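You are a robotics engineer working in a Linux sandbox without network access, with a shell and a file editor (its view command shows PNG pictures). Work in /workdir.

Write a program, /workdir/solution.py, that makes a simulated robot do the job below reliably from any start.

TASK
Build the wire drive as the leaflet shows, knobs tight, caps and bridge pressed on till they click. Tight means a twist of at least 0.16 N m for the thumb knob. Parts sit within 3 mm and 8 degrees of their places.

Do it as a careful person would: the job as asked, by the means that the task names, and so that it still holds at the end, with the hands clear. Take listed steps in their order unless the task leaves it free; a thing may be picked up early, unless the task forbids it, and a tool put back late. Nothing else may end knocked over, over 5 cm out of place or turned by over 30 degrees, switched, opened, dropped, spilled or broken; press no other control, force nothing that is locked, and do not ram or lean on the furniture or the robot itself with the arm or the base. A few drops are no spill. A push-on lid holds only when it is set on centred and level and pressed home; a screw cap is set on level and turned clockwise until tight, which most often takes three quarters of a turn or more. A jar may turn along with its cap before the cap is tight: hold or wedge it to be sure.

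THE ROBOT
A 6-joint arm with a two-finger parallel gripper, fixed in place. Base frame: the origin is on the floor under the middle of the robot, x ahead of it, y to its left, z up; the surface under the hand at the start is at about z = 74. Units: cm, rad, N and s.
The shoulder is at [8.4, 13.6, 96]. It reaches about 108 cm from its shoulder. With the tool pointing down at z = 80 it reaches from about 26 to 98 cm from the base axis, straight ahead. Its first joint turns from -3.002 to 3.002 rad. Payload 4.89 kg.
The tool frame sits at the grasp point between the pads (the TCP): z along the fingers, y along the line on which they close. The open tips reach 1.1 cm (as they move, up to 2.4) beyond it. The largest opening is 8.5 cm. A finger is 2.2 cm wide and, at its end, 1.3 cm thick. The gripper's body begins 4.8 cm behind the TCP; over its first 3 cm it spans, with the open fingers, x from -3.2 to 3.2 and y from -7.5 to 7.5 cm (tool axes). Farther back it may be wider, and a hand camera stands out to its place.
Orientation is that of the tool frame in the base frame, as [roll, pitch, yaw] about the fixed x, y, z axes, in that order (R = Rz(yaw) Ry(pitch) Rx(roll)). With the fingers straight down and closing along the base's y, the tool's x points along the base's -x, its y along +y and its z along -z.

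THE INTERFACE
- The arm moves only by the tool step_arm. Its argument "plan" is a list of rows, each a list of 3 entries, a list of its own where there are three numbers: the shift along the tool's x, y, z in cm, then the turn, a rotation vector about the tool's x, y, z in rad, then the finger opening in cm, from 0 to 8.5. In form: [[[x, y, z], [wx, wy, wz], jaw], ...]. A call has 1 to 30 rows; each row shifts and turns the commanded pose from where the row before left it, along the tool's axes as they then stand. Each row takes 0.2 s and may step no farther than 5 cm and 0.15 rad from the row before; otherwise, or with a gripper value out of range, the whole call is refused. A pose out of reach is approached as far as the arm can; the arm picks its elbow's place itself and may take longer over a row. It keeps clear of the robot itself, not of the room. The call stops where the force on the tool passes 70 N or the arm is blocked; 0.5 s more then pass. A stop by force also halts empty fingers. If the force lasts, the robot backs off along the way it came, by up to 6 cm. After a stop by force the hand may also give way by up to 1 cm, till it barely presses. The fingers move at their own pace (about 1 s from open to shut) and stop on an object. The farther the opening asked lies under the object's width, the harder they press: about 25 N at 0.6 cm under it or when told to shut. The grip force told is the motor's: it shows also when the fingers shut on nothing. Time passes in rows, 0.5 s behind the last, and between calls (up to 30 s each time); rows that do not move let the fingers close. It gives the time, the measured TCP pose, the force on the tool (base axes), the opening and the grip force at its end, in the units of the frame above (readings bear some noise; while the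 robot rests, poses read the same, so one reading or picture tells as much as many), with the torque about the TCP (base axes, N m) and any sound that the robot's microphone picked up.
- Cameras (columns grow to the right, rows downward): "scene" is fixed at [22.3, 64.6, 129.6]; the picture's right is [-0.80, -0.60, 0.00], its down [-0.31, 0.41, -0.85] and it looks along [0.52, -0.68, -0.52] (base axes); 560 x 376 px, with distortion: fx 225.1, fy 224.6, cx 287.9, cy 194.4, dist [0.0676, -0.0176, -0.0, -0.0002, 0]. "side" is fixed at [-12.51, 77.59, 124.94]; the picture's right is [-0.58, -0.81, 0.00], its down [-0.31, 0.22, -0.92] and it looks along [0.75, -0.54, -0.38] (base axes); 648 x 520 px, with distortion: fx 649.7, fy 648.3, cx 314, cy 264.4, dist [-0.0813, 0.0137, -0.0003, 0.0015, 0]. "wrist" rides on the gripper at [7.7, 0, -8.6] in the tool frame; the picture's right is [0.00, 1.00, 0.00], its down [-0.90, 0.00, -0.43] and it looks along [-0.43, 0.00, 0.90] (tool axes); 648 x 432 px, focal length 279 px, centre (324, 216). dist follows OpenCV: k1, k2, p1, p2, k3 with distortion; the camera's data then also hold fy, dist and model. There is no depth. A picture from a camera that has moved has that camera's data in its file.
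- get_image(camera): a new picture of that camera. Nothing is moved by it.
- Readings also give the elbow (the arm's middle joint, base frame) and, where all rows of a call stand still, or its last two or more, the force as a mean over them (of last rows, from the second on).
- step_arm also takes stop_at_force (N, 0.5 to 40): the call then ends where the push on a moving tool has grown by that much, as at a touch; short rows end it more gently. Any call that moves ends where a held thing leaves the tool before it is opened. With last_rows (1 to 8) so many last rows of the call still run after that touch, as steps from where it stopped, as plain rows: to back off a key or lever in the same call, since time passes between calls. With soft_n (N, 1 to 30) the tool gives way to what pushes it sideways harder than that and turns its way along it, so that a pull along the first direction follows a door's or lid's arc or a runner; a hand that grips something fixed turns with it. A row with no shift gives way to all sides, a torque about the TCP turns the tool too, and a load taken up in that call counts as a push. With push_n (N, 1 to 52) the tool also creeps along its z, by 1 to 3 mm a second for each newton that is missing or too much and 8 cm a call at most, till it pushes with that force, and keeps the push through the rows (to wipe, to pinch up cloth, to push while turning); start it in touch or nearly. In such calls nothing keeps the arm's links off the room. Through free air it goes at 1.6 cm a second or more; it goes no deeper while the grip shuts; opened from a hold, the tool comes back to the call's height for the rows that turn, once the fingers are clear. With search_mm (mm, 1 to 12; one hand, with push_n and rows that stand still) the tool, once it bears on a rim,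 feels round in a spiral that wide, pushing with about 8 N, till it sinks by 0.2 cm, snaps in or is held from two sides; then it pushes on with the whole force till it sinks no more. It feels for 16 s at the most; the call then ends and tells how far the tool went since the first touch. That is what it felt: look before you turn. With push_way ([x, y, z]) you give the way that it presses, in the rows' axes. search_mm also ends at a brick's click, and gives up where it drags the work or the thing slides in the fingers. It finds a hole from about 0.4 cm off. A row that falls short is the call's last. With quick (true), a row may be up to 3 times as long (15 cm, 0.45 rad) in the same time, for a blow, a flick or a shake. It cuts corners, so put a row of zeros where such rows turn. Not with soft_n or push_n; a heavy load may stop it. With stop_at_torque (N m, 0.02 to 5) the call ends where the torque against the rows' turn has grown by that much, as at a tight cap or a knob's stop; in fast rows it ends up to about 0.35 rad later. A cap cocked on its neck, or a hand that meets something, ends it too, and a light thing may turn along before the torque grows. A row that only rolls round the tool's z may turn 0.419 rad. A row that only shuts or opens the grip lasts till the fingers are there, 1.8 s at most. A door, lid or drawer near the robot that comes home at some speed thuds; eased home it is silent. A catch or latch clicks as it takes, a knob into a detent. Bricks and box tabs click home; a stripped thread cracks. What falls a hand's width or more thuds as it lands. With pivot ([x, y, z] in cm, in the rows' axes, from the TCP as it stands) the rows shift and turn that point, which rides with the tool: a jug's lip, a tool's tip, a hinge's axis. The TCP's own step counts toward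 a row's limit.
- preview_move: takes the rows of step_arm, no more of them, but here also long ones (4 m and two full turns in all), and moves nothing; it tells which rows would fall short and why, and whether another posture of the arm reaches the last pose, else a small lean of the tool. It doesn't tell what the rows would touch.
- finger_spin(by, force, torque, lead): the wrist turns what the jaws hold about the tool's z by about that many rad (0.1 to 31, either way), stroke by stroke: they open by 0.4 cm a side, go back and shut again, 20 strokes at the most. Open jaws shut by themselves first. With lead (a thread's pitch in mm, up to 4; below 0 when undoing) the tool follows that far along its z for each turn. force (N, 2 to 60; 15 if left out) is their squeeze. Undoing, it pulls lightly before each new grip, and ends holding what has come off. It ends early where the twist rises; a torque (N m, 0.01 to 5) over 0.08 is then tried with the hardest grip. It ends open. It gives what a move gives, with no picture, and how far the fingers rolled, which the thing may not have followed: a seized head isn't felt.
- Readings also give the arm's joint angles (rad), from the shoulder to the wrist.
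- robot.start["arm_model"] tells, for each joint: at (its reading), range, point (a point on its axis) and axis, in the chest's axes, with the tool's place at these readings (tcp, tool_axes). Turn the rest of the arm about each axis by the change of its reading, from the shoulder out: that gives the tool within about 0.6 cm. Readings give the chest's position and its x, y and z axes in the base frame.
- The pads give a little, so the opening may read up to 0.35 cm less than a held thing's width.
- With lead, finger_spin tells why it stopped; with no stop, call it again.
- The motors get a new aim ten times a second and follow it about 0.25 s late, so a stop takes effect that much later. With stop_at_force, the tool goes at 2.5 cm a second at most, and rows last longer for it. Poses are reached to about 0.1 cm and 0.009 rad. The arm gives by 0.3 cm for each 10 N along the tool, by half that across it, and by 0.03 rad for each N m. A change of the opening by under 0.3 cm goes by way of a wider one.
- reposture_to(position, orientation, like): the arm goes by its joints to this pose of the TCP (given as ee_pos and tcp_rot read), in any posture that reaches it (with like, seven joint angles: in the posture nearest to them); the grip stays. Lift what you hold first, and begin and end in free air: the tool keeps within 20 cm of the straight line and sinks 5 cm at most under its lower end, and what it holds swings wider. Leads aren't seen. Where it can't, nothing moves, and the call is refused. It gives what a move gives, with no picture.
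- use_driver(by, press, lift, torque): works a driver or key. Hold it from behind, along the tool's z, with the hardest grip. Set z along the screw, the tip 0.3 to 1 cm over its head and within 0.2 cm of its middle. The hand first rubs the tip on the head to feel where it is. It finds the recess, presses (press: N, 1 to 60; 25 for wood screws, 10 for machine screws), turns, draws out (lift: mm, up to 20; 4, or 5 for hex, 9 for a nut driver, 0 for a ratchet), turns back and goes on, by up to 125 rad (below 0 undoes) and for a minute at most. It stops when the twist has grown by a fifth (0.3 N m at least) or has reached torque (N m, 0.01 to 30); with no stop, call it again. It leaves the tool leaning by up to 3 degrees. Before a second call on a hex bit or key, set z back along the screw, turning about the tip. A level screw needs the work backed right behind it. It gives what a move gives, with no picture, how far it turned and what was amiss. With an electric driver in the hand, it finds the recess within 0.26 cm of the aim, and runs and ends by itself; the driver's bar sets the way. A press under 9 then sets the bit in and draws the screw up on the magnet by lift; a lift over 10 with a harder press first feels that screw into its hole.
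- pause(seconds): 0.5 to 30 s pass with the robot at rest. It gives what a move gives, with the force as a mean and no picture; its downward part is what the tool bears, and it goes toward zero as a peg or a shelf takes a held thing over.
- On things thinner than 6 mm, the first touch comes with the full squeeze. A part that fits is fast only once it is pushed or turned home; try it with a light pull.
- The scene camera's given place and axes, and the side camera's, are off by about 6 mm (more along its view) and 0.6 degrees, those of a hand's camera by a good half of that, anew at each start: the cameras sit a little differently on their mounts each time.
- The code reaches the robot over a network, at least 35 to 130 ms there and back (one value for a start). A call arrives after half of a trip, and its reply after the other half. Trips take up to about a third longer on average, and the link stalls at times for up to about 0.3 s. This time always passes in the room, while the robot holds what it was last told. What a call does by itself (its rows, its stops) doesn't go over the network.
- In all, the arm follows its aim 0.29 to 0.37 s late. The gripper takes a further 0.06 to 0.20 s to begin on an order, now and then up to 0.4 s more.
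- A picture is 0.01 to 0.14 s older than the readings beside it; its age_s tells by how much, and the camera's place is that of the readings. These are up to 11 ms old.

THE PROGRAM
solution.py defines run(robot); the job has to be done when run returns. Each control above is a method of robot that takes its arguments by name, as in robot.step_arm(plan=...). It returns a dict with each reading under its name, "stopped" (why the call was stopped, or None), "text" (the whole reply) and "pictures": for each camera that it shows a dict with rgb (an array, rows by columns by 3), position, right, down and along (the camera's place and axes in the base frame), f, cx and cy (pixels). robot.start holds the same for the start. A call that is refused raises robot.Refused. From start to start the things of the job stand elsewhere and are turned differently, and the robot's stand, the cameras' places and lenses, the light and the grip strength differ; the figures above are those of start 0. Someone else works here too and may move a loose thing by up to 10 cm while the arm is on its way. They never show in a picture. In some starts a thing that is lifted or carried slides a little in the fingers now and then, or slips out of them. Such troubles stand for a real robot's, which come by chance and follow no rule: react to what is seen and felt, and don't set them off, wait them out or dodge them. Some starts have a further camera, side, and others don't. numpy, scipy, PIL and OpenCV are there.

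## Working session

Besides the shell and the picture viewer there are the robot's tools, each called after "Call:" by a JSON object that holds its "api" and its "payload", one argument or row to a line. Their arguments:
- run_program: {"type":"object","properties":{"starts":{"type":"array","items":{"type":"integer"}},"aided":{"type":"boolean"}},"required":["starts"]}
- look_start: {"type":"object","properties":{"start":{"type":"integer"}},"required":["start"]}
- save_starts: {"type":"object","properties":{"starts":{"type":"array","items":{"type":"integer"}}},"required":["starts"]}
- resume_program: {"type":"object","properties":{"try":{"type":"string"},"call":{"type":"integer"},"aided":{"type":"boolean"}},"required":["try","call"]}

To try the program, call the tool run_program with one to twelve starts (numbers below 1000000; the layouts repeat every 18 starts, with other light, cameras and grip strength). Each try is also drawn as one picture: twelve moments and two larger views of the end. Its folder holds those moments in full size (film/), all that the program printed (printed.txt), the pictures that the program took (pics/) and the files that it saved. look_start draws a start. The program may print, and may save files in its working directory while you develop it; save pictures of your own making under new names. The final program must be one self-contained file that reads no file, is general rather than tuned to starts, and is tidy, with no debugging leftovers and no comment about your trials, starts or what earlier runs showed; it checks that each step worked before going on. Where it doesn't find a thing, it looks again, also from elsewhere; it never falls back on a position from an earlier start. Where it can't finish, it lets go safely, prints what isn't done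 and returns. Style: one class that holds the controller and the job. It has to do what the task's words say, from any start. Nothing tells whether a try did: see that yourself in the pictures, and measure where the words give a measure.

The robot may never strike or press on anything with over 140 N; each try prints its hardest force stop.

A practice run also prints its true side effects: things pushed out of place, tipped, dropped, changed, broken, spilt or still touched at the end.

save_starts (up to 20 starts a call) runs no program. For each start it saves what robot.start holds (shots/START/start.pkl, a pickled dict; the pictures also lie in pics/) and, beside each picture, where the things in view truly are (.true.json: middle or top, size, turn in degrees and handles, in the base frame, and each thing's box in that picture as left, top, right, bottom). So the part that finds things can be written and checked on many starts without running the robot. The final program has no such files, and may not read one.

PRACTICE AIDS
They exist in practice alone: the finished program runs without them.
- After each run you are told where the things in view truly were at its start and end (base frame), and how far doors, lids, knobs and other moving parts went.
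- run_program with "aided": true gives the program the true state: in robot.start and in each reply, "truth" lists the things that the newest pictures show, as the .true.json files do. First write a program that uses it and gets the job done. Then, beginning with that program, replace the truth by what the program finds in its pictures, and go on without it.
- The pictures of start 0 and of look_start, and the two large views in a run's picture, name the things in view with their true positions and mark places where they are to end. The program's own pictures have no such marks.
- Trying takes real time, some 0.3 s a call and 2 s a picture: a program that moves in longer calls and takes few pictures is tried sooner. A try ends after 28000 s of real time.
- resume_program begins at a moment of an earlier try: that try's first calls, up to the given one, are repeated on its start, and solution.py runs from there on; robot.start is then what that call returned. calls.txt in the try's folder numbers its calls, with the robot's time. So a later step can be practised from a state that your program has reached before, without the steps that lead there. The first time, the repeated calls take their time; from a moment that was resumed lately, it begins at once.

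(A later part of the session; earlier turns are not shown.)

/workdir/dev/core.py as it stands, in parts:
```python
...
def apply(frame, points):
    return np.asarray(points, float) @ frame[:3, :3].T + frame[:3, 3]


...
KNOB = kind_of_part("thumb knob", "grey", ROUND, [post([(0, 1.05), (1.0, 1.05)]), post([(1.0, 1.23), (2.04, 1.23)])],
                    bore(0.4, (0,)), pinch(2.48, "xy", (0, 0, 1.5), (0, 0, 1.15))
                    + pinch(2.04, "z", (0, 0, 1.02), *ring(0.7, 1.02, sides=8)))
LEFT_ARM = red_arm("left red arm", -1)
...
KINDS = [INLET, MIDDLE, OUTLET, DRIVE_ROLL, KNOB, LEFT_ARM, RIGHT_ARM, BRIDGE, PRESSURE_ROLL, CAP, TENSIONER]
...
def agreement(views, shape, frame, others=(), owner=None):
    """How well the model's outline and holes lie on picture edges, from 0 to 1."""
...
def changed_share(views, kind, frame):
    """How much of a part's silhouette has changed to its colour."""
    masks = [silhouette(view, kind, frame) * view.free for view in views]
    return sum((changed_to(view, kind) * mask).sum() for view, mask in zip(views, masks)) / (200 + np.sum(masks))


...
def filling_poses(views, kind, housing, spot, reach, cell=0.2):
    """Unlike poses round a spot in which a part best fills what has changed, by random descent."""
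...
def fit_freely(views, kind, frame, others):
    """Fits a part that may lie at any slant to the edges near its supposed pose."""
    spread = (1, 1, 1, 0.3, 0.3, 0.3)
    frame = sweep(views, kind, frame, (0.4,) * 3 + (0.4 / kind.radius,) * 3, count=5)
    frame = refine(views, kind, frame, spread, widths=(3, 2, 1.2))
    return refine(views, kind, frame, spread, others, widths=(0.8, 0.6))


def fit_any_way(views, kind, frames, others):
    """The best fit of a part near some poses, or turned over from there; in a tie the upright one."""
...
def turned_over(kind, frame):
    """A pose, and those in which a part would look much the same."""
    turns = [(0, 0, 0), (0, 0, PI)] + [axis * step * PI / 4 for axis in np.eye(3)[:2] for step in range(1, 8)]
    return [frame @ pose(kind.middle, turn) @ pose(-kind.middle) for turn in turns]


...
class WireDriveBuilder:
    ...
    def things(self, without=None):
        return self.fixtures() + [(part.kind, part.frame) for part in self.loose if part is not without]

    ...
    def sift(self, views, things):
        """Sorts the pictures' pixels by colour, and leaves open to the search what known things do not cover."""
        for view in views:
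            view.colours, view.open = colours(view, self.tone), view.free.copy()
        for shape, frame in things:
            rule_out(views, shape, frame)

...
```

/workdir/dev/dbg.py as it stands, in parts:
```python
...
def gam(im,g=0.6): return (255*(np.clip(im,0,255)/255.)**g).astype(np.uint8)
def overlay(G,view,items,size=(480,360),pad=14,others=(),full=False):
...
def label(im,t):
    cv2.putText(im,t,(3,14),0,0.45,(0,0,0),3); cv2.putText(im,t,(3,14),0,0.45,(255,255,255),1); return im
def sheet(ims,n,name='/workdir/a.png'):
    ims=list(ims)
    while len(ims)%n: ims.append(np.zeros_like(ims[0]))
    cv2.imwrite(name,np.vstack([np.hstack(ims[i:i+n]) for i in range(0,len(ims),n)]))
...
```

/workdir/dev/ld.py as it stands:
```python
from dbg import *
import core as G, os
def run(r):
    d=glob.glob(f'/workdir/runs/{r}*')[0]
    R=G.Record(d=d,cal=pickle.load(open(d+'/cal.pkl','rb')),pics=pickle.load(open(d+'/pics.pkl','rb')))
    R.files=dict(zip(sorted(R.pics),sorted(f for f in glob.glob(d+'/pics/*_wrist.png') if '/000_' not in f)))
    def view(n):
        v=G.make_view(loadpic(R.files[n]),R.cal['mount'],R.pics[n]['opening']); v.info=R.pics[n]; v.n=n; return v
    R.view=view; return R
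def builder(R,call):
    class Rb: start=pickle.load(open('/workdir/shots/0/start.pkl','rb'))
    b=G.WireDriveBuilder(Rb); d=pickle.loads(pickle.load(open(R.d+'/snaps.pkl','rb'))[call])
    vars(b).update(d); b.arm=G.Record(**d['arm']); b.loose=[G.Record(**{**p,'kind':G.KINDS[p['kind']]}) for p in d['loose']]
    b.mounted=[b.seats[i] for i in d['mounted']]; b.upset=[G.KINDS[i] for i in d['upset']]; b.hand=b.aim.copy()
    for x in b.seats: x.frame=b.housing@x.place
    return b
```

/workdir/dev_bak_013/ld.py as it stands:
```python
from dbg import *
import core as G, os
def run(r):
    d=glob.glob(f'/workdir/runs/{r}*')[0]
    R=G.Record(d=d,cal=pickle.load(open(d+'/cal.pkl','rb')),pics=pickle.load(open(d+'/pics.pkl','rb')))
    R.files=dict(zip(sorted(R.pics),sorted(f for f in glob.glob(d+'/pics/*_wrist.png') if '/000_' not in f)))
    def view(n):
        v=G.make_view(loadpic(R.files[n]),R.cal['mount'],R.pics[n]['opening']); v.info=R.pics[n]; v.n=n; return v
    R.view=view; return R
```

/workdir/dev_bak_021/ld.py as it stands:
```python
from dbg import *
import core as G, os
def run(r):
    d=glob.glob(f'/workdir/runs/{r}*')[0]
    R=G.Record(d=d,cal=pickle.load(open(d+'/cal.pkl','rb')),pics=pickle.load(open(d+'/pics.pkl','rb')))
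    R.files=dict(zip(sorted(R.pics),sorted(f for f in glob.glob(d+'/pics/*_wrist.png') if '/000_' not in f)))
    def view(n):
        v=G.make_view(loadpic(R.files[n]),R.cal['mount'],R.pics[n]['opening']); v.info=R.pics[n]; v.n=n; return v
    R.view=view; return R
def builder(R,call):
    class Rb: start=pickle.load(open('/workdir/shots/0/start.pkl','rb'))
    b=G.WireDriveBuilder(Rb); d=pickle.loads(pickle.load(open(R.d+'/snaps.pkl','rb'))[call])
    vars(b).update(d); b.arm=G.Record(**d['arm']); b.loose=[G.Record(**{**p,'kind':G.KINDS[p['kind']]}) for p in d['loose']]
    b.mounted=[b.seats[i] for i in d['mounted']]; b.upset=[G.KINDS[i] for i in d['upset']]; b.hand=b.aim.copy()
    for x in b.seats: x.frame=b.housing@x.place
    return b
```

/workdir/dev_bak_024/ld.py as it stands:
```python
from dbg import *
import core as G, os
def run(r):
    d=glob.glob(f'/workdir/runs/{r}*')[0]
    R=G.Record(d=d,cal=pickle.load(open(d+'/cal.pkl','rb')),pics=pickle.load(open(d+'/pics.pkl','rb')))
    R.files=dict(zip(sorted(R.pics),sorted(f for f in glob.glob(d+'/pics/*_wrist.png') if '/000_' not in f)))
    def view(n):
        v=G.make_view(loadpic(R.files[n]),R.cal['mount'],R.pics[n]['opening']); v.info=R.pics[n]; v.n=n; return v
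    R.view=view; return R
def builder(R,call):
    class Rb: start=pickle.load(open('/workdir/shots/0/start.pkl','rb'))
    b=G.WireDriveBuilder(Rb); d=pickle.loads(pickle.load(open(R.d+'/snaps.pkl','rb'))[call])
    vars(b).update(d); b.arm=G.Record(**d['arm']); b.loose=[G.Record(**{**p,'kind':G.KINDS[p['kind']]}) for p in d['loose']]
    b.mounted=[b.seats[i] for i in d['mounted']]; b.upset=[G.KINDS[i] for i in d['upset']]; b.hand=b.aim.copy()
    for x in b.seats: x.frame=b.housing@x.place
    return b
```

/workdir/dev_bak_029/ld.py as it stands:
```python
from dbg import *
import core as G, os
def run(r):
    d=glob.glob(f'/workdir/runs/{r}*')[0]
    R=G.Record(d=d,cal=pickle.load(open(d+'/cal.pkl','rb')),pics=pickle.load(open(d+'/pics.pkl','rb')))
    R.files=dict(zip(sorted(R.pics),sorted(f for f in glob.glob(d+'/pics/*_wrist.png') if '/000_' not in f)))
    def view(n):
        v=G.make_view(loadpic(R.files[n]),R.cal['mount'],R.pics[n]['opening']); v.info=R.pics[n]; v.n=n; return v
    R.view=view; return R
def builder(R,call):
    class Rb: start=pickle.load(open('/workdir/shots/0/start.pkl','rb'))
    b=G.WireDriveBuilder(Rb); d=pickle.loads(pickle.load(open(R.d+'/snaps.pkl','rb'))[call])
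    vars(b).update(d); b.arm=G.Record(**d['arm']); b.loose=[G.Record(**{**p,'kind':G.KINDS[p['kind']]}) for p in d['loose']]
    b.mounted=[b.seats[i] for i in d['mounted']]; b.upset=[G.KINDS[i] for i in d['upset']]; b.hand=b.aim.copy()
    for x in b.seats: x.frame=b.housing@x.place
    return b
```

```bash
cd /workdir/runs; for d in 030*; do echo == $d; grep -E "DROPPED|search_heap|pin_down|examined|!!|nudge" $d/log.txt | grep -v "test drop" | awk '/was not found/{n++} n<2' | sed -e 's/ \[[a-z ]* \[.*\]\]$//' | cut -c1-190; done
```

```text
== 030_start131
 DROPPED on tensioner [49.65  5.98] [('outlet guide', [51.7, 1.5, 75.3], 77), ('tensioner', [52.3, 2.5, 74.9], 0)]
    pin_down 127 0.33 None
   examined [('<outlet guide [51.   1.1 74.6] up0.0 m1.34>', array([0., 1., 0.]), 'TRUE[-0.06  0.06  0.72] yaw1 tilt77'), ('<tensioner [53.1  1.2 74.8] up1.0 m1.61>', array([0., 0., 1.]), 'T
  examined [('<outlet guide [62.   2.  74.6] up0.0 m1.77>', array([0., 1., 0.]), 'TRUE[-0.03  0.    0.02] yaw-0 tilt90')]
   !! 160 grasp the outlet guide was not between the fingers [62.4  -0.2  76.82] t 387.5 None
   examined [('<outlet guide [63.6 -4.7 74.6] up0.0 m1.78>', array([0., 1., 0.]), 'TRUE[ 0.02 -0.01  0.02] yaw-0 tilt90')]
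  examined [('<outlet guide [63.9 -6.  75.4] up1.0 m1.77>', array([0., 0., 1.]), 'TRUE[-0.03  0.03  0.02] yaw1 tilt0')]
 DROPPED on tensioner [61.83 63.84] [('drive roll', [61.7, 64.0, 75.9], 3), ('tensioner', [59.5, 66.2, 74.9], 0)]
  examined [('<drive roll [54.3 32.  74.6] up1.0 m1.86>', array([0., 0., 1.]), 'TRUE[-0.07 -0.03  0.02] yaw-0 tilt0')]
  examined [('<drive roll [54.  48.  74.6] up1.0 m1.93>', array([0., 0., 1.]), 'TRUE[-0.01  0.04  0.02] yaw-0 tilt0')]
  examined []
  examined []
   search_heap 313
   search_heap 317
   search_heap 341
    pin_down 357 0.81 ('<drive roll [61.8 64.  75.8] up1.0 m1.93>', array([-39. ,  -0. ,  -1.2]), np.float64(5.0), 'TRUE[-0.05  0.02  0.08] yaw-21 tilt3')
 DROPPED on yellow cap [67.8  30.31] [('drive roll', [76.4, 30.1, 74.6], 180), ('drive roll', [59.7, 29.5, 78.6], 0), ('yellow cap', [68.7, 29.9, 74.6], 0)]
   examined [('<drive roll [76.5 30.1 74.6] up1.0 m1.90>', array([0., 0., 1.]), 'TRUE[-0.07  0.02  0.02] yaw-1 tilt180')]
 DROPPED on yellow cap [69.5  29.41] [('thumb knob', [70.4, 26.3, 75.0], 180), ('yellow cap', [68.7, 30.3, 74.6], 0)]
   examined [('<thumb knob [70.5 26.4 74.9] up-1.0 m1.68>', array([-0.,  0., -1.]), 'TRUE[-0.05 -0.05  0.  ] yaw0 tilt180')]
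  examined [('<thumb knob [69.4 48.  75.2] up0.2 m1.84>', array([ 0.92, -0.34,  0.19]), 'TRUE[-0.   -0.01  0.04] yaw0 tilt79')]
  examined [('<thumb knob [70.  48.2 75.1] up1.0 m1.74>', array([0., 0., 1.]), 'TRUE[-0.03  0.03  0.  ] yaw0 tilt0')]
 DROPPED on right red arm [75.98  1.61] [('left red arm', [75.0, 2.1, 77.2], 35), ('right red arm', [72.8, 5.6, 75.7], 0)]
   search_heap 589
   search_heap 602
   search_heap 634
    pin_down 650 0.63 None
    pin_down 667 0.26 None
   search_heap 667
   !! 675 search the left red arm was not found [78.24 -0.75 88.95] t 2057.9 None
   search_heap 700
    pin_down 725 0.25 None
   search_heap 725
== 030_start132
 DROPPED on tensioner [78.4  39.56] [('inlet guide', [84.9, 41.5, 74.6], 90), ('tensioner', [76.6, 39.8, 74.9], 0)]
   examined [('<inlet guide [84.6 42.2 74.5] up0.0 m1.82>', array([0., 1., 0.]), 'TRUE[-0.01 -0.01  0.06] yaw0 tilt90')]
  examined [('<inlet guide [84.  28.  75.3] up1.0 m1.80>', array([0., 0., 1.]), 'TRUE[0.06 0.04 0.06] yaw-0 tilt0')]
 DROPPED on tensioner [ 50.53 -42.46] [('outlet guide', [54.5, -40.5, 74.6], 90), ('tensioner', [50.2, -39.5, 74.9], 0)]
   examined [('<outlet guide [ 54.  -41.2  74.5] up0.0 m1.72>', array([ 0., -1.,  0.]), 'TRUE[0.06 0.02 0.06] yaw0 tilt90')]
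  examined [('<outlet guide [ 58.1 -39.9  75.3] up1.0 m1.83>', array([0., 0., 1.]), 'TRUE[ 0.01 -0.03  0.06] yaw-0 tilt0')]
 DROPPED on green bridge [51.9  4.8] [('drive roll', [50.3, 1.0, 74.6], 180), ('green bridge', [53.4, 5.6, 74.8], 0)]
   examined [('<drive roll [50.2  1.  74.5] up1.0 m1.88>', array([0., 0., 1.]), 'TRUE[0.06 0.02 0.06] yaw1 tilt180')]
  examined [('<drive roll [ 87.  -23.7  74.5] up1.0 m1.92>', array([0., 0., 1.]), 'TRUE[0.03 0.03 0.06] yaw0 tilt0')]
 DROPPED on pressure roll [59.42 44.53] [('pressure roll', [60.2, 46.3, 74.6], 0), ('drive roll', [59.0, 43.8, 75.4], 26)]
   search_heap 306
    pin_down 323 0.8 ('<drive roll [59.  43.8 75.3] up0.9 m1.91>', array([-38.8,  -7.7,  -1.6]), np.float64(28.0), 'TRUE[ 0.02 -0.02  0.1 ] yaw-3 tilt26')
  examined [('<drive roll [57.9 36.  74.5] up1.0 m1.90>', array([0., 0., 1.]), 'TRUE[ 0.05 -0.04  0.06] yaw-0 tilt0')]
 DROPPED on tensioner [71.8  41.18] [('tensioner', [76.6, 39.8, 74.9], 0), ('thumb knob', [74.7, 35.7, 75.0], 180)]
   examined [('<thumb knob [74.6 35.7 74.9] up-1.0 m1.75>', array([-0.,  0., -1.]), 'TRUE[ 0.08 -0.04  0.04] yaw0 tilt180')]
  examined [('<thumb knob [76.1 33.1 75.1] up0.2 m1.81>', array([-0.98,  0.08,  0.19]), 'TRUE[0.08 0.01 0.07] yaw0 tilt79')]
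  examined [('<thumb knob [76.1 32.1 75. ] up1.0 m1.73>', array([0., 0., 1.]), 'TRUE[-0.01  0.    0.04] yaw0 tilt0')]
 DROPPED on green bridge [52.43  5.45] [('left red arm', [48.7, 5.1, 75.7], 0), ('green bridge', [53.4, 5.6, 74.8], 0)]
   examined [('<left red arm [48.9  5.4 74.7] up1.0 m2.07>', array([0., 0., 1.]), 'TRUE[0.   0.01 0.07] yaw1 tilt0')]
 DROPPED on yellow cap [71.69 24.32] [('right red arm', [63.7, 24.4, 75.4], 90), ('yellow cap', [72.7, 24.7, 74.6], 0)]
    pin_down 586 0.87 ('<right red arm [64.  23.5 75.4] up-0.0 m2.00>', array([-18.5,  -2.7,  -1.5]), np.float64(90.0), 'TRUE[ 0.03 -0.03  0.06] yaw-0 tilt90')
  examined [('<right red arm [56.  26.1 74.7] up1.0 m2.07>', array([0., 0., 1.]), 'TRUE[0.02 0.01 0.07] yaw-1 tilt0')]
 DROPPED on tensioner [ 50.32 -33.62] [('pressure roll', [51.3, -33.6, 75.6], 33), ('tensioner', [50.0, -39.5, 74.9], 0)]
   search_heap 704
    pin_down 721 0.95 ('<pressure roll [ 51.3 -33.6  75.5] up0.8 m2.08>', array([ 38.6, -15.4,  -1.5]), np.float64(33.0), 'TRUE[0.01 0.03 0.11] yaw0 tilt33')
  examined [('<pressure roll [ 57.9 -33.9  74.5] up1.0 m2.16>', array([0., 0., 1.]), 'TRUE[-0.    0.02  0.06] yaw0 tilt0')]
 DROPPED on tensioner [71.79 41.65] [('tensioner', [76.6, 39.8, 74.9], 0), ('yellow cap', [75.0, 43.9, 74.6], 180)]
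   examined [('<yellow cap [75.  43.9 74.4] up-1.0 m2.05>', array([-0.,  0., -1.]), 'TRUE[-0.    0.04  0.01] yaw0 tilt180')]
  examined [('<yellow cap [ 73.8 -21.2  74.8] up1.0 m1.92>', array([0., 0., 1.]), 'TRUE[0.05 0.01 0.01] yaw0 tilt0')]
  examined [('<yellow cap [64.  46.  74.4] up-1.0 m2.09>', array([-0.,  0., -1.]), 'TRUE[0.03 0.02 0.01] yaw0 tilt180')]
  examined [('<yellow cap [63.5 46.5 74.8] up0.0 m1.99>', array([0.89, 0.45, 0.01]), 'TRUE[ 0.02 -0.04  0.06] yaw0 tilt90')]
  examined [('<yellow cap [63.7 46.3 74.8] up1.0 m1.87>', array([0., 0., 1.]), 'TRUE[ 0.06 -0.    0.01] yaw0 tilt0')]
== 030_start133
 DROPPED on yellow cap [50.74 54.02] [('middle guide', [46.8, 53.5, 74.6], 90), ('yellow cap', [51.8, 54.0, 74.6], 0)]
   search_heap 106
   search_heap 119
   examined []
  examined [('<middle guide [44.  52.  75.3] up1.0 m1.41>', array([0., 0., 1.]), 'TRUE[-0.01 -0.05  0.07] yaw0 tilt0')]
 DROPPED on pressure roll [76.42 -0.83] [('outlet guide', [79.2, 1.7, 74.6], 90), ('pressure roll', [76.6, -1.3, 74.6], 0)]
    pin_down 235 0.33 None
   examined [('<outlet guide [79.5  1.  74.5] up0.0 m1.64>', array([0., 1., 0.]), 'TRUE[ 0.03 -0.01  0.07] yaw0 tilt90')]
  examined [('<outlet guide [78.1 20.  74.5] up0.0 m1.79>', array([0., 1., 0.]), 'TRUE[-0.01  0.04  0.07] yaw-0 tilt90')]
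  examined [('<outlet guide [80.  21.9 75.3] up1.0 m1.76>', array([0., 0., 1.]), 'TRUE[ 0.04 -0.03  0.07] yaw0 tilt0')]
 DROPPED on pressure roll [75.62  0.4 ] [('drive roll', [75.2, 0.9, 75.5], 28), ('pressure roll', [76.6, -1.3, 74.6], 0)]
    pin_down 337 0.81 ('<drive roll [75.3  0.9 75.4] up0.9 m2.02>', array([14.1, 13.5, -1.5]), np.float64(31.0), 'TRUE[-0.05  0.01  0.07] yaw-7 tilt28')
  examined [('<drive roll [60.2 -8.  74.5] up1.0 m1.72>', array([0., 0., 1.]), 'TRUE[-0.07 -0.06  0.07] yaw-6 tilt0')]
  examined [('<drive roll [84.4 50.5 74.5] up1.0 m1.82>', array([0., 0., 1.]), 'TRUE[0.   0.01 0.07] yaw-2 tilt0')]
  examined [('<drive roll [78.1 45.9 74.5] up1.0 m1.84>', array([0., 0., 1.]), 'TRUE[-0.1  -0.01  0.07] yaw-1 tilt0')]
  examined []
 DROPPED on pressure roll [74.64 -1.05] [('drive roll', [73.9, -0.9, 75.4], 27), ('pressure roll', [76.6, -1.3, 74.6], 0)]
    pin_down 448 0.85 ('<drive roll [73.9 -0.9 75.4] up0.9 m2.07>', array([15.9, 12.2, -1.6]), np.float64(28.0), 'TRUE[-0.05 -0.    0.04] yaw6 tilt27')
  examined [('<drive roll [60.  -7.9 74.5] up1.0 m1.79>', array([0., 0., 1.]), 'TRUE[-0.04 -0.08  0.07] yaw-0 tilt0')]
   !! 473 grasp the drive roll was not between the fingers [59.97 -7.95 76.61] t 1370.5 None
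   examined [('<drive roll [51.4 -5.1 74.5] up1.0 m1.85>', array([0., 0., 1.]), 'TRUE[-0.04  0.03  0.07] yaw-1 tilt0')]
 DROPPED on right red arm [ 82.24 -17.58] [('right red arm', [79.2, -16.3, 75.7], 0), ('thumb knob', [82.3, -17.6, 76.0], 0)]
   examined []
   search_heap 545
   search_heap 557
   search_heap 589
    pin_down 614 0.27 None
   search_heap 614
   !! 622 search the thumb knob was not found [72.61  7.76 88.84] t 1834.8 None
   search_heap 647
   search_heap 663
```

```bash
cd /workdir/dev; sed -n '/DROPPED on right red arm/,/!! 675/p' ../runs/030_start131/log.txt | cut -c1-220; sed -n '/DROPPED on right red arm/,/!! 622/p' ../runs/030_start133/log.txt | cut -c1-220; python - <<'E'
from ld import *
A=run('030_start131'); B=run('030_start133')
print([n for n in sorted(A.pics) if 575<n<680]); print([n for n in sorted(B.pics) if 515<n<625])
ims=[label(gam(R.view(n).image,0.7)[:,:,::-1].copy(),str(n)) for R,lo,hi in((A,643,650),(B,546,553)) for n in sorted(R.pics) if lo<=n<=hi]
sheet(ims,4)
E
```

```text
 DROPPED on right red arm [75.98  1.61] [('left red arm', [75.0, 2.1, 77.2], 35), ('right red arm', [72.8, 5.6, 75.7], 0)]
 !! 582 mount_part the left red arm test drop [75.56  0.73 88.08] t 1728.2 None
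recover 582 [<left red arm -1.3>]
# 583 [<left red arm -1.3>] t 1729.8 cpu 373
  search 583 [left red arm]
   search_heap 589 [left red arm [pic585 pic587 pic589]]
   search_heap 602 [left red arm [pic600 pic602]]
   study [pic612] + [<right red arm [73.3  5.5 74.7] up1.0 m1.82> <yellow cap [68.7 30.3 74.8] up1.0 m1.81>] - [<yellow cap [68.7 29.9 74.8] up1.0 m1.89>]
   search_heap 634 [left red arm [pic612 pic614 pic616 pic618 pic620 pic622 pic624 pic626 pic628 pic630 pic632 pic634]]
    pin_down 650 0.63 None
   search_housing 650 [left red arm]
    pin_down 667 0.26 None
   study [pic652] + [<pressure roll [29.7  8.  74.6] up1.0 m1.28>] - []
   search_heap 667 [left red arm [pic652 pic654 pic656 pic658]]
   !! 675 search the left red arm was not found [78.24 -0.75 88.95] t 2057.9 None
 DROPPED on right red arm [ 82.24 -17.58] [('right red arm', [79.2, -16.3, 75.7], 0), ('thumb knob', [82.3, -17.6, 76.0], 0)]
 !! 529 mount_part the thumb knob test drop [ 82.23 -17.75  87.34] t 1517.6 None
recover 529 [<thumb knob -4.5>]
# 530 [<thumb knob -4.5>] t 1519.5 cpu 578
  search 530 [thumb knob]
   examine 536 [<thumb knob [70.1  5.  75. ] up1.0 m1.51>]
   examined []
   search_heap 545 [thumb knob [pic532 pic534 pic536]]
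   study [pic555] + [<pressure roll [69.6  8.9 74.5] up1.0 m1.27>] - []
   search_heap 557 [thumb knob [pic555 pic557]]
   study [pic567] + [<pressure roll [76.6 -1.3 74.5] up1.0 m2.03> <tensioner [ 63.6 -26.3  74.8] up1.0 m1.71> <tensioner [61.3 72.6 74.8] up1.0 m1.75> <pressure roll [73.9 27.9 74.5] up1.0 m1.81>] - []
   search_heap 589 [thumb knob [pic567 pic569 pic571 pic573 pic575 pic577 pic579 pic581 pic583 pic585 pic587 pic589]]
   search_housing 597 [thumb knob]
    pin_down 614 0.27 None
   search_heap 614 [thumb knob [pic599 pic601 pic603 pic605]]
   !! 622 search the thumb knob was not found [72.61  7.76 88.84] t 1834.8 None
[576, 582, 585, 587, 589, 592, 594, 596, 598, 600, 602, 604, 606, 608, 610, 612, 614, 616, 618, 620, 622, 624, 626, 628, 630, 632, 634, 636, 638, 640, 642, 644, 646, 648, 650, 652, 654, 656, 658, 661, 663, 665, 667, 669, 671, 673, 675, 678]
[517, 522, 529, 532, 534, 536, 539, 541, 543, 545, 547, 549, 551, 553, 555, 557, 559, 561, 563, 565, 567, 569, 571, 573, 575, 577, 579, 581, 583, 585, 587, 589, 591, 593, 595, 597, 599, 601, 603, 605, 608, 610, 612, 614, 616, 618, 620, 622]
```

View /workdir/a.png

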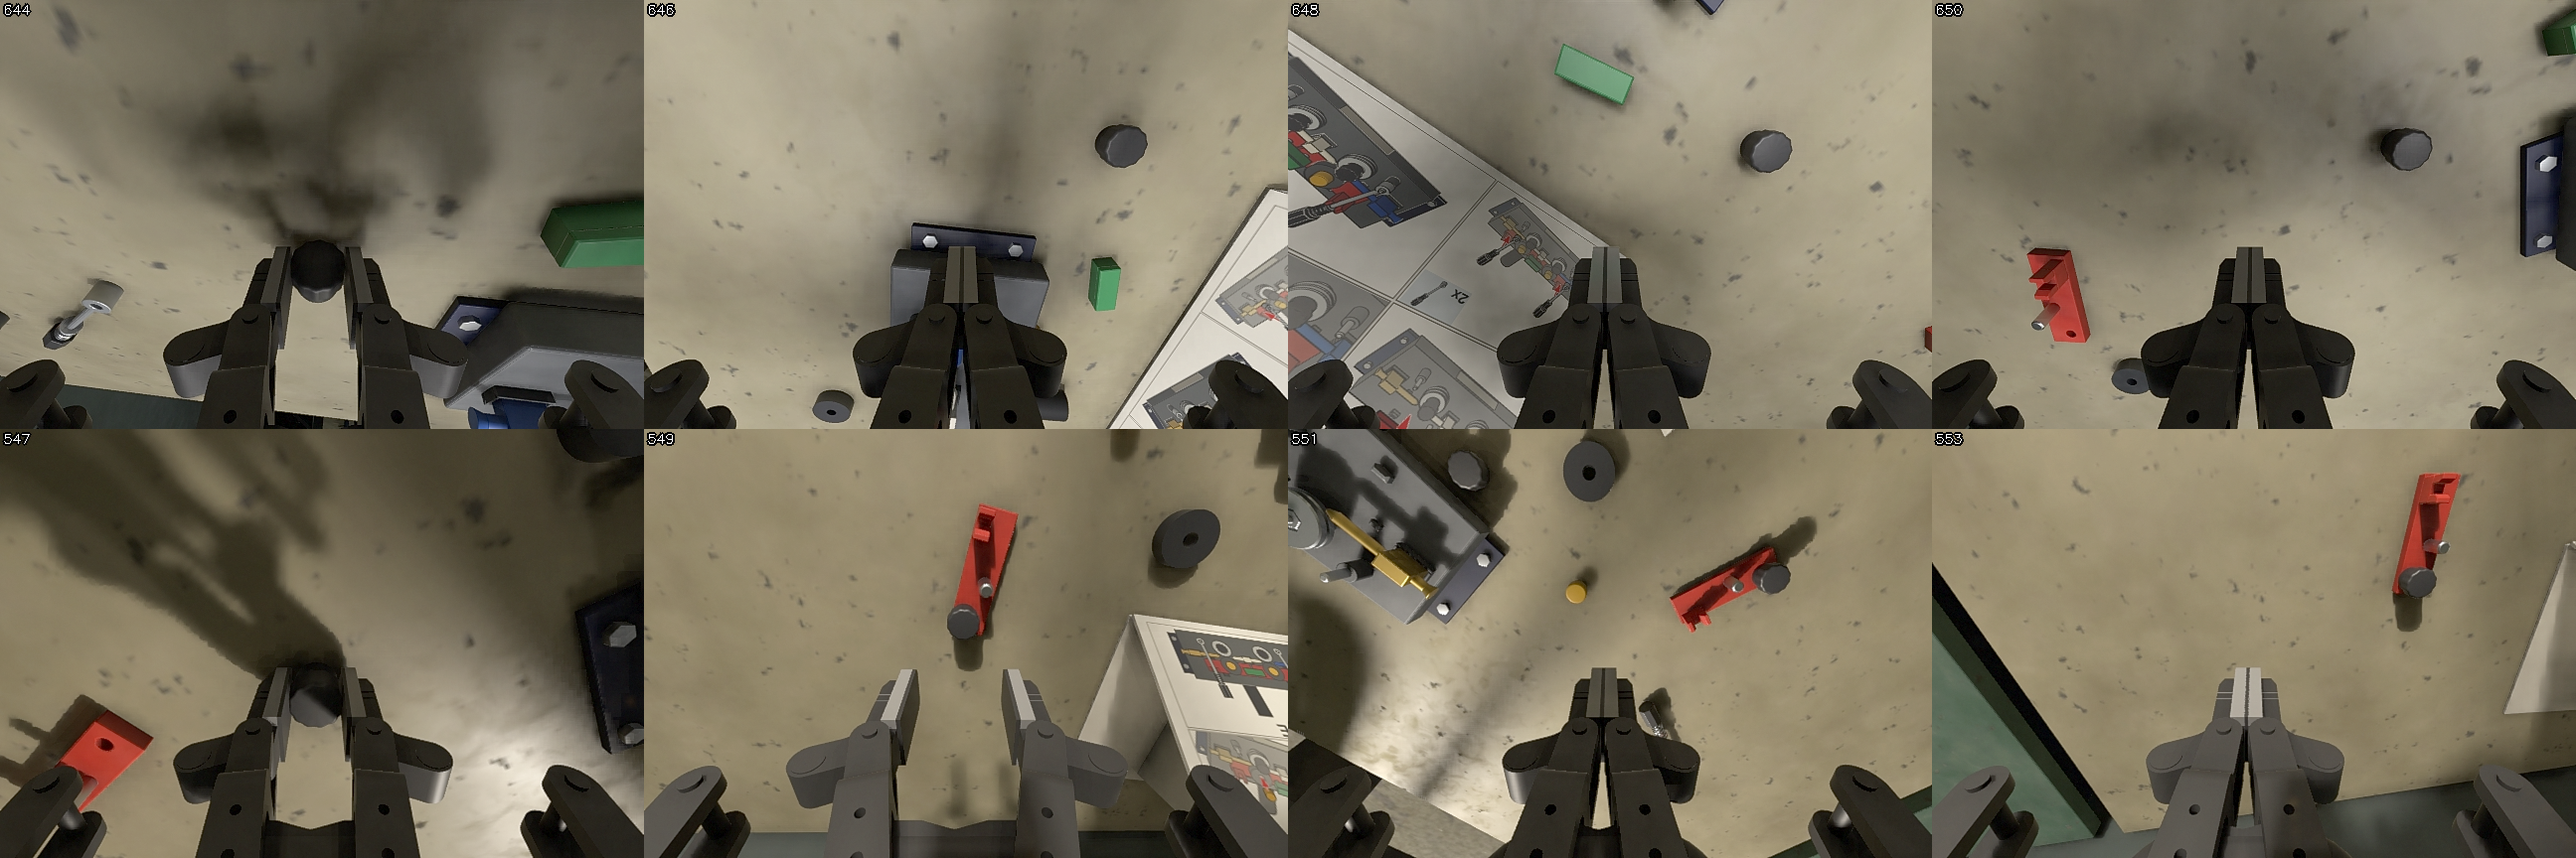

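```bash
cd /workdir/runs; ls 030_start133/pics | grep wrist.png | wc -l; ls 030_start133/pics | grep wrist.png | head -5;  ls 030_start133/pics | grep wrist.png | tail -3; cd ../dev; python - <<'E'
from ld import *
for r in ('030_start131','030_start133','029_start134'):
    R=run(r); print(len(R.pics),len(glob.glob(R.d+'/pics/*_wrist.png')))
    ns=sorted(R.pics); bad=[n for n in ns if n in R.files and np.linalg.norm(R.view(n).hand[:3,3]-R.pics[n]['hand'][:3,3])>1]; print(bad[:3],len(bad), [R.files[n][-14:] for n in bad[:3]])
E
```

```text
393
000_wrist.png
004_wrist.png
006_wrist.png
009_wrist.png
011_wrist.png
995_wrist.png
997_wrist.png
999_wrist.png
414 415
[89, 91, 93] 378 ['1001_wrist.png', '1003_wrist.png', '1005_wrist.png']
392 393
[82, 84, 86] 362 ['1001_wrist.png', '1003_wrist.png', '1005_wrist.png']
186 187
[] 0 []
```

```bash
cd /workdir/dev; sed -i "s|sorted(f for f in glob.glob(d+'/pics/\*_wrist.png') if '/000_' not in f)|sorted((f for f in glob.glob(d+'/pics/*_wrist.png') if '/000_' not in f),key=lambda f:int(f.split('/')[-1].split('_')[0]))|" ld.py; python - <<'E'
from ld import *
A=run('030_start131'); B=run('030_start133')
ims=[label(gam(R.view(n).image,0.7)[:,:,::-1].copy(),str(n))[:300,100:] for R,lo,hi in((A,592,598),(A,643,650),(B,546,553)) for n in sorted(R.pics) if lo<=n<=hi]
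sheet(ims,4)
E
```

```text
(no output)
```

View /workdir/a.png

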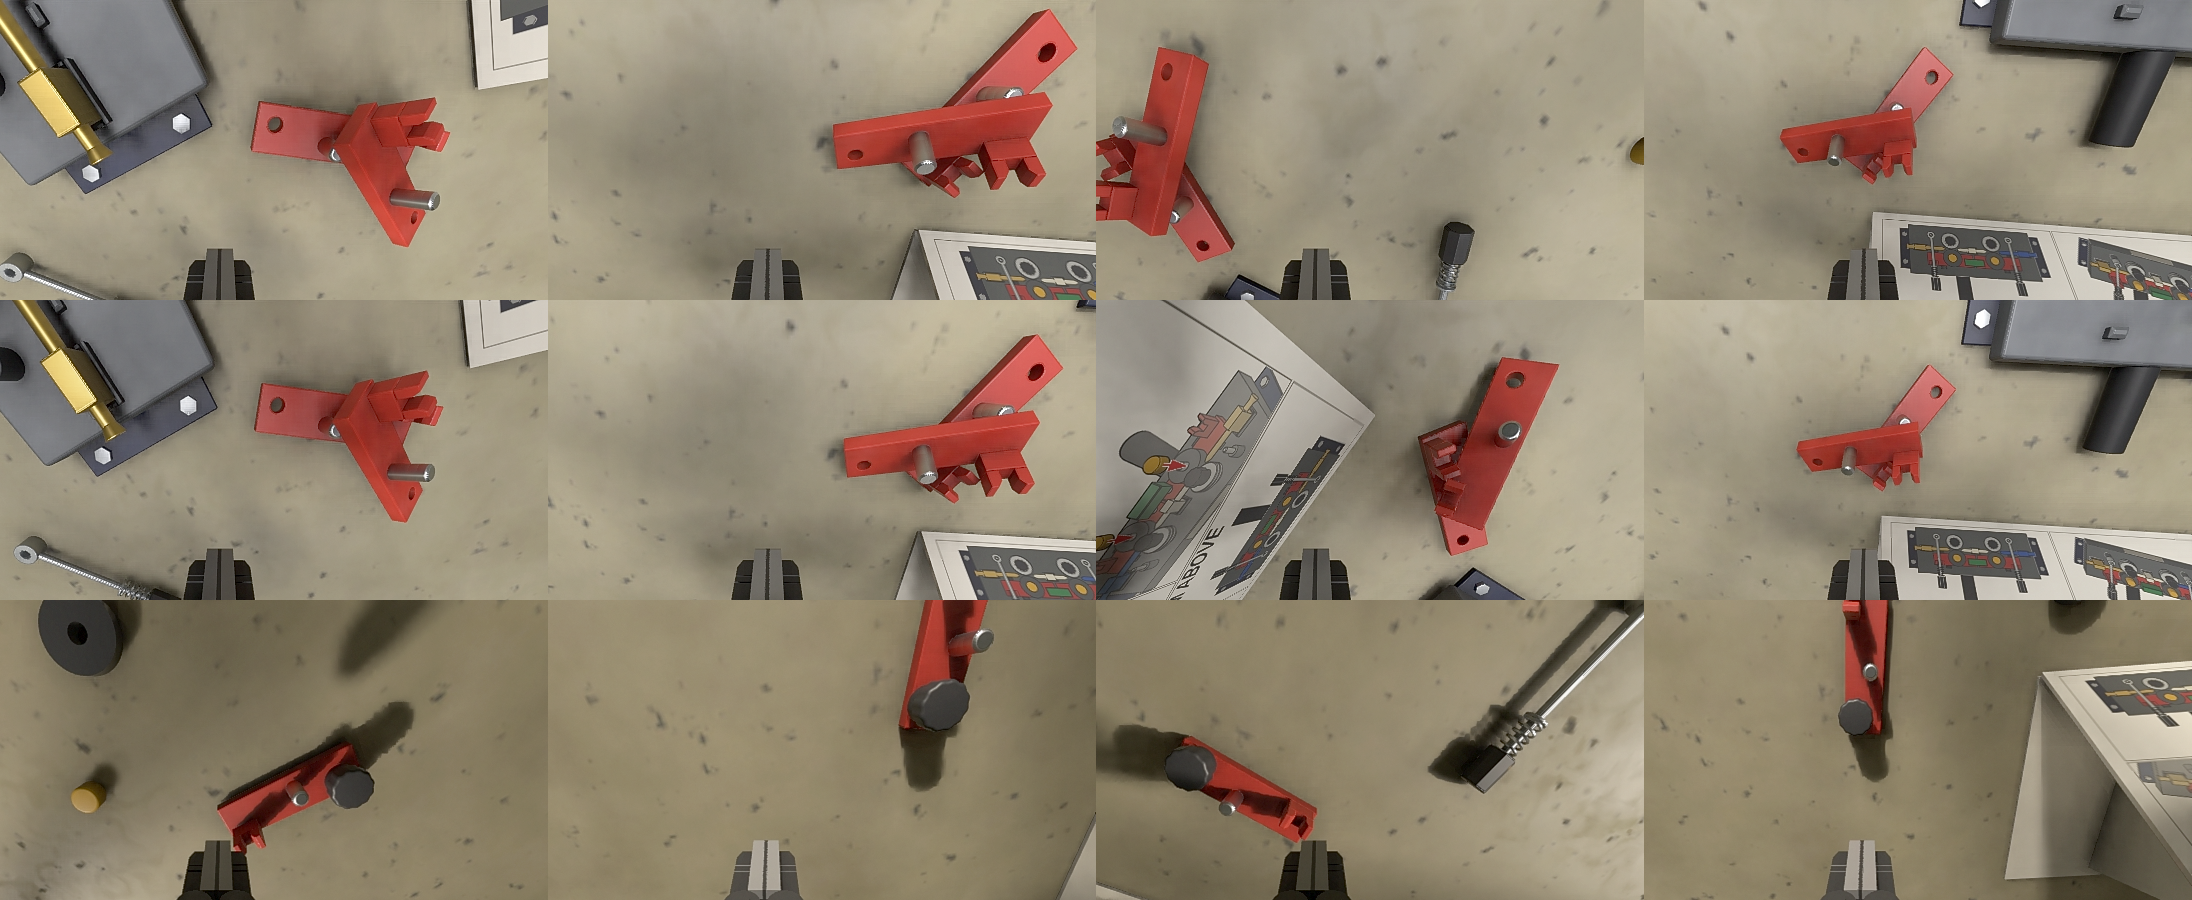

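```bash
cd /workdir/dev; cat > z2.py <<'E'
from ld import *
from core import *
from ld import run
import time,sys
ims=[]
for r,call,kind,sets,true in (('030_start131',583,LEFT_ARM,((592,598),(604,610),(644,650)),(75.0,2.1,77.2)),('030_start133',530,KNOB,((547,553),),(82.3,-17.6,76.0))):
    R=run(r); b=builder(R,call); b.tone=R.cal['tone']
    V=lambda lo,hi:[R.view(n) for n in sorted(R.pics) if lo<=n<=hi]
    for lo,hi in sets:
      for base in (0.3,0.6):
        views=V(lo,hi); b.sift(views,b.things())
        for v in views: v.changed=base+(1-base)*v.open
        t=time.time(); others=b.things()
        frames=filling_poses(views,kind,b.housing,np.array(true),(kind.radius+3,)*2)
        fits=[fit_freely(views,kind,f,others) for f in frames]
        M=[(round(changed_share(views,kind,f),2),round(agreement(views,kind,f,others),2),round(np.linalg.norm(apply(f,(kind.corners.min(0)+kind.corners.max(0))/2)-true),1),i) for i,f in enumerate(fits)]
        M.sort(key=lambda m:-min(.6,m[0])-m[1]); print(r,lo,base,round(time.time()-t),[tuple(map(float,m)) for m in M[:4]])
        ims+=[overlay(G,v,[(kind,fits[M[0][3]])],size=(400,300)) for v in views[:2]]
sheet(ims,4)
E
python z2.py
```

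```text
030_start131 592 0.3 25 [(0.61, 0.3, 0.9, 5.0), (0.6, 0.26, 1.6, 15.0), (0.59, 0.26, 1.1, 18.0), (0.59, 0.24, 1.3, 9.0)]
030_start131 592 0.6 25 [(0.75, 0.26, 2.0, 8.0), (0.63, 0.26, 3.4, 15.0), (0.71, 0.25, 1.2, 0.0), (0.74, 0.25, 1.8, 9.0)]
030_start131 604 0.3 27 [(0.58, 0.26, 2.3, 0.0), (0.57, 0.26, 1.9, 2.0), (0.57, 0.25, 2.5, 3.0), (0.59, 0.23, 2.3, 6.0)]
030_start131 604 0.6 25 [(0.73, 0.33, 1.2, 17.0), (0.74, 0.29, 1.0, 20.0), (0.73, 0.29, 1.3, 22.0), (0.66, 0.28, 3.1, 0.0)]
030_start131 644 0.3 25 [(0.62, 0.3, 2.1, 0.0), (0.61, 0.27, 1.6, 22.0), (0.6, 0.27, 1.8, 25.0), (0.6, 0.25, 1.6, 13.0)]
030_start131 644 0.6 23 [(0.76, 0.44, 2.0, 1.0), (0.76, 0.39, 2.0, 4.0), (0.74, 0.31, 2.1, 2.0), (0.73, 0.31, 0.9, 9.0)]
030_start133 547 0.3 13 [(0.6, 0.28, 2.7, 3.0), (0.62, 0.28, 2.8, 7.0), (0.59, 0.29, 2.7, 0.0), (0.63, 0.27, 3.2, 2.0)]
030_start133 547 0.6 12 [(0.58, 0.53, 0.2, 8.0), (0.58, 0.53, 0.4, 14.0), (0.58, 0.52, 0.2, 15.0), (0.59, 0.49, 0.3, 12.0)]
```

View /workdir/a.png

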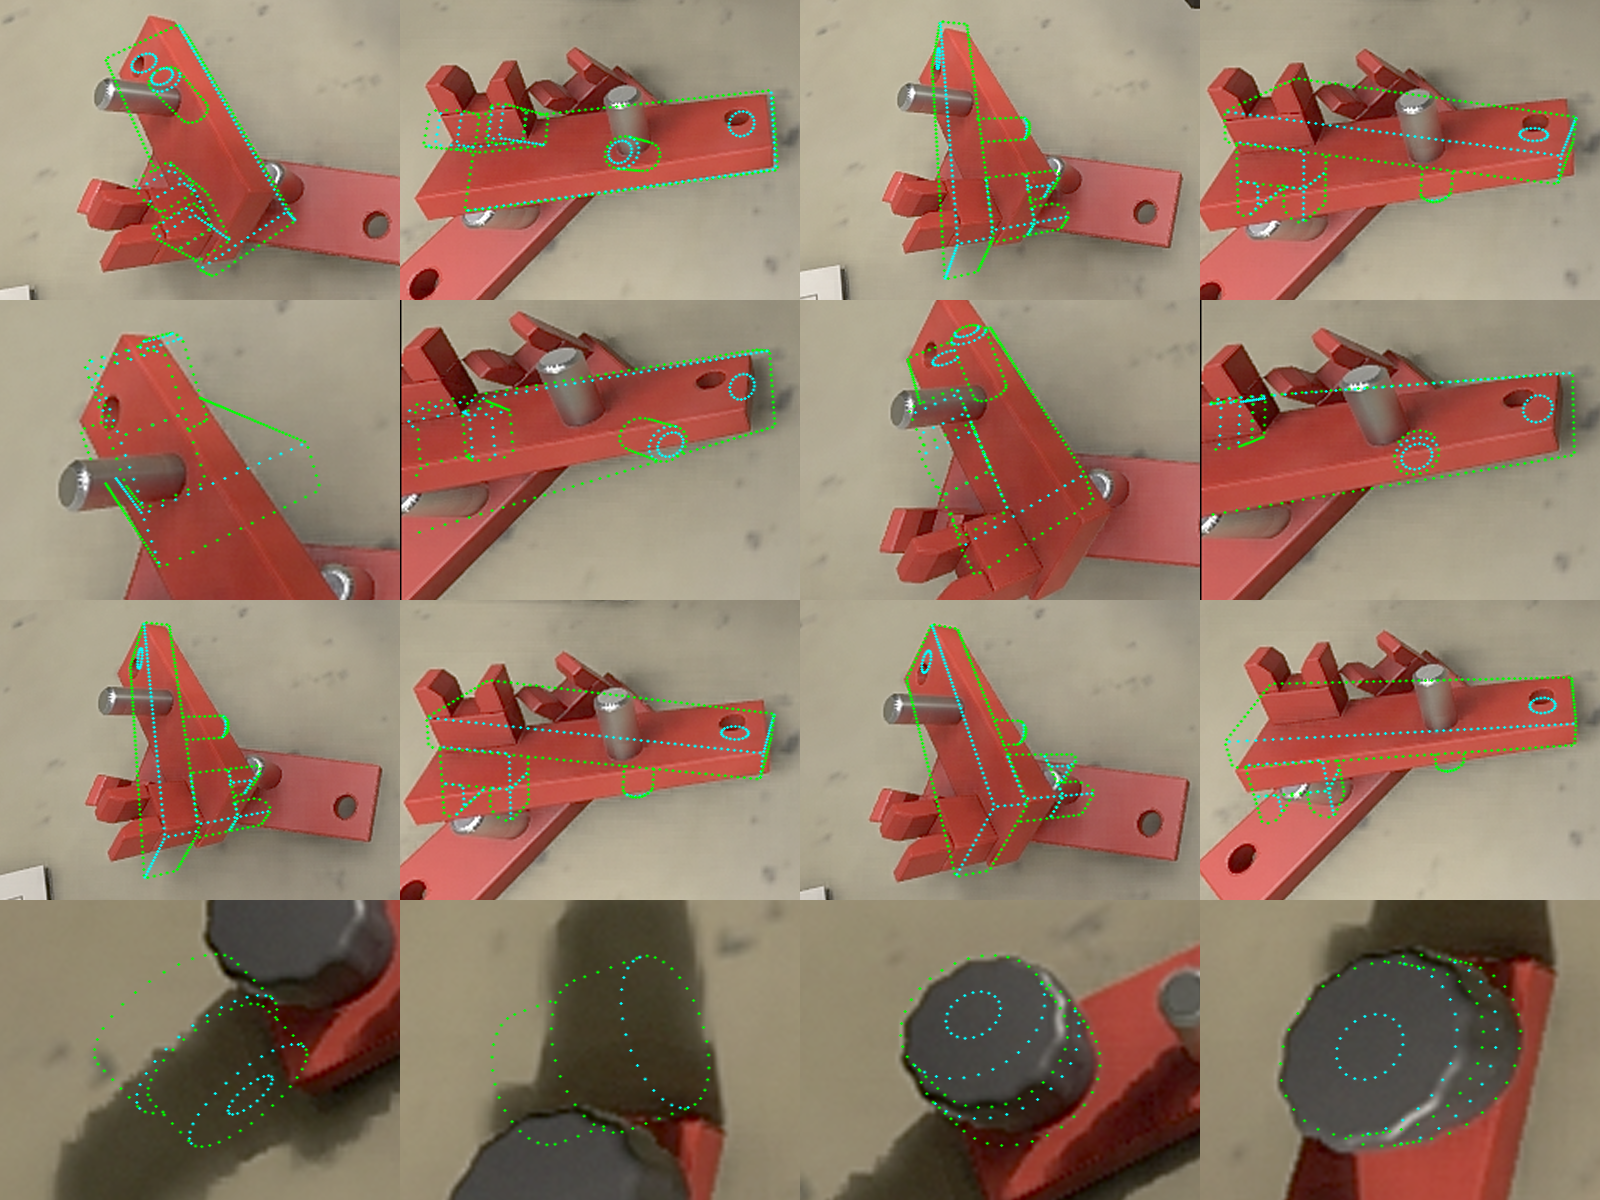

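```bash
cd /workdir/dev; cat > z2.py <<'E'
from ld import *
from core import *
from ld import run
import time,sys,copy
from multiprocessing import Pool
def job(a):
    r,call,k,lo,hi,true,base,nopin=a; kind=KINDS[k]
    R=run(r); b=builder(R,call); b.tone=R.cal['tone']
    views=[R.view(n) for n in sorted(R.pics) if lo<=n<=hi]; b.sift(views,b.things())
    for v in views: v.changed=base+(1-base)*v.open
    t=time.time(); others=b.things(); k2=copy.copy(kind)
    if nopin: k2.points=kind.points[kind.owner!=1]
    frames=filling_poses(views,k2,b.housing,np.array(true),(kind.radius+3,)*2)
    fits=[fit_freely(views,kind,f,others) for f in frames]
    d=lambda f:round(float(np.linalg.norm(apply(f,(kind.corners.min(0)+kind.corners.max(0))/2)-true)),1)
    M=[(round(changed_share(views,kind,f),2),round(agreement(views,kind,f,others),2),d(f),i) for i,f in enumerate(fits)]
    M.sort(key=lambda m:-min(.6,m[0])-m[1]); f=fit_any_way(views,kind,turned_over(kind,fits[M[0][3]]),others)
    return (r,lo,base,nopin,round(time.time()-t),[tuple(map(float,m)) for m in M[:2]],'->',round(float(agreement(views,kind,f,others)),2),d(f),round(float(np.degrees(np.arccos(f[2,2])))),b.clarity)
J=[('030_start131',583,5,lo,lo+6,(75.0,2.1,77.2),base,nopin) for lo in (592,604,644) for base in (0.6,0.8) for nopin in (0,1)]+[('030_start133',530,4,547,553,(82.3,-17.6,76.0),base,0) for base in (.6,.7,.8)]
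cv2.setNumThreads(1)
with Pool(4) as p:
    for o in p.imap(job,J): print(*o)
E
nproc; OMP_NUM_THREADS=1 python z2.py
```

```text
2
030_start131 592 0.6 0 96 [(0.74, 0.3, 1.7, 9.0), (0.73, 0.29, 1.7, 8.0)] -> 0.46 3.4 159 0.8673372673036374
030_start131 592 0.6 1 92 [(0.79, 0.82, 0.1, 7.0), (0.78, 0.56, 0.2, 4.0)] -> 0.82 0.1 35 0.8673372673036374
030_start131 592 0.8 0 93 [(0.76, 0.4, 1.5, 8.0), (0.79, 0.31, 1.3, 1.0)] -> 0.46 1.8 146 0.8673372673036374
030_start131 592 0.8 1 93 [(0.86, 0.8, 0.1, 7.0), (0.85, 0.47, 0.1, 0.0)] -> 0.82 0.1 35 0.8673372673036374
030_start131 604 0.6 0 93 [(0.72, 0.3, 1.9, 23.0), (0.72, 0.29, 1.4, 6.0)] -> 0.58 2.4 145 0.8673372673036374
030_start131 604 0.6 1 88 [(0.73, 0.42, 1.8, 8.0), (0.72, 0.39, 1.8, 10.0)] -> 0.58 2.4 145 0.8673372673036374
030_start131 604 0.8 0 93 [(0.81, 0.27, 0.8, 6.0), (0.75, 0.27, 1.8, 11.0)] -> 0.47 2.5 149 0.8673372673036374
030_start131 604 0.8 1 91 [(0.86, 0.81, 0.1, 4.0), (0.86, 0.74, 0.1, 0.0)] -> 0.82 0.1 35 0.8673372673036374
030_start131 644 0.6 0 77 [(0.76, 0.44, 1.9, 11.0), (0.76, 0.39, 2.0, 1.0)] -> 0.85 0.1 35 0.8673372673036374
030_start131 644 0.6 1 75 [(0.8, 0.85, 0.1, 1.0), (0.79, 0.79, 0.1, 3.0)] -> 0.85 0.1 35 0.8673372673036374
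030_start131 644 0.8 0 74 [(0.78, 0.41, 1.8, 2.0), (0.76, 0.4, 1.6, 6.0)] -> 0.67 2.4 144 0.8673372673036374
030_start131 644 0.8 1 74 [(0.81, 0.42, 1.0, 1.0), (0.8, 0.36, 1.4, 5.0)] -> 0.85 0.1 35 0.8673372673036374
030_start133 547 0.6 0 26 [(0.59, 0.77, 0.2, 15.0), (0.58, 0.68, 0.2, 11.0)] -> 0.79 0.2 0 0.7906301626646011
030_start133 547 0.7 0 23 [(0.64, 0.54, 0.1, 3.0), (0.66, 0.51, 0.3, 11.0)] -> 0.78 0.2 1 0.7906301626646011
030_start133 547 0.8 0 23 [(0.72, 0.54, 0.2, 6.0), (0.72, 0.5, 0.4, 3.0)] -> 0.78 0.2 1 0.7906301626646011
```

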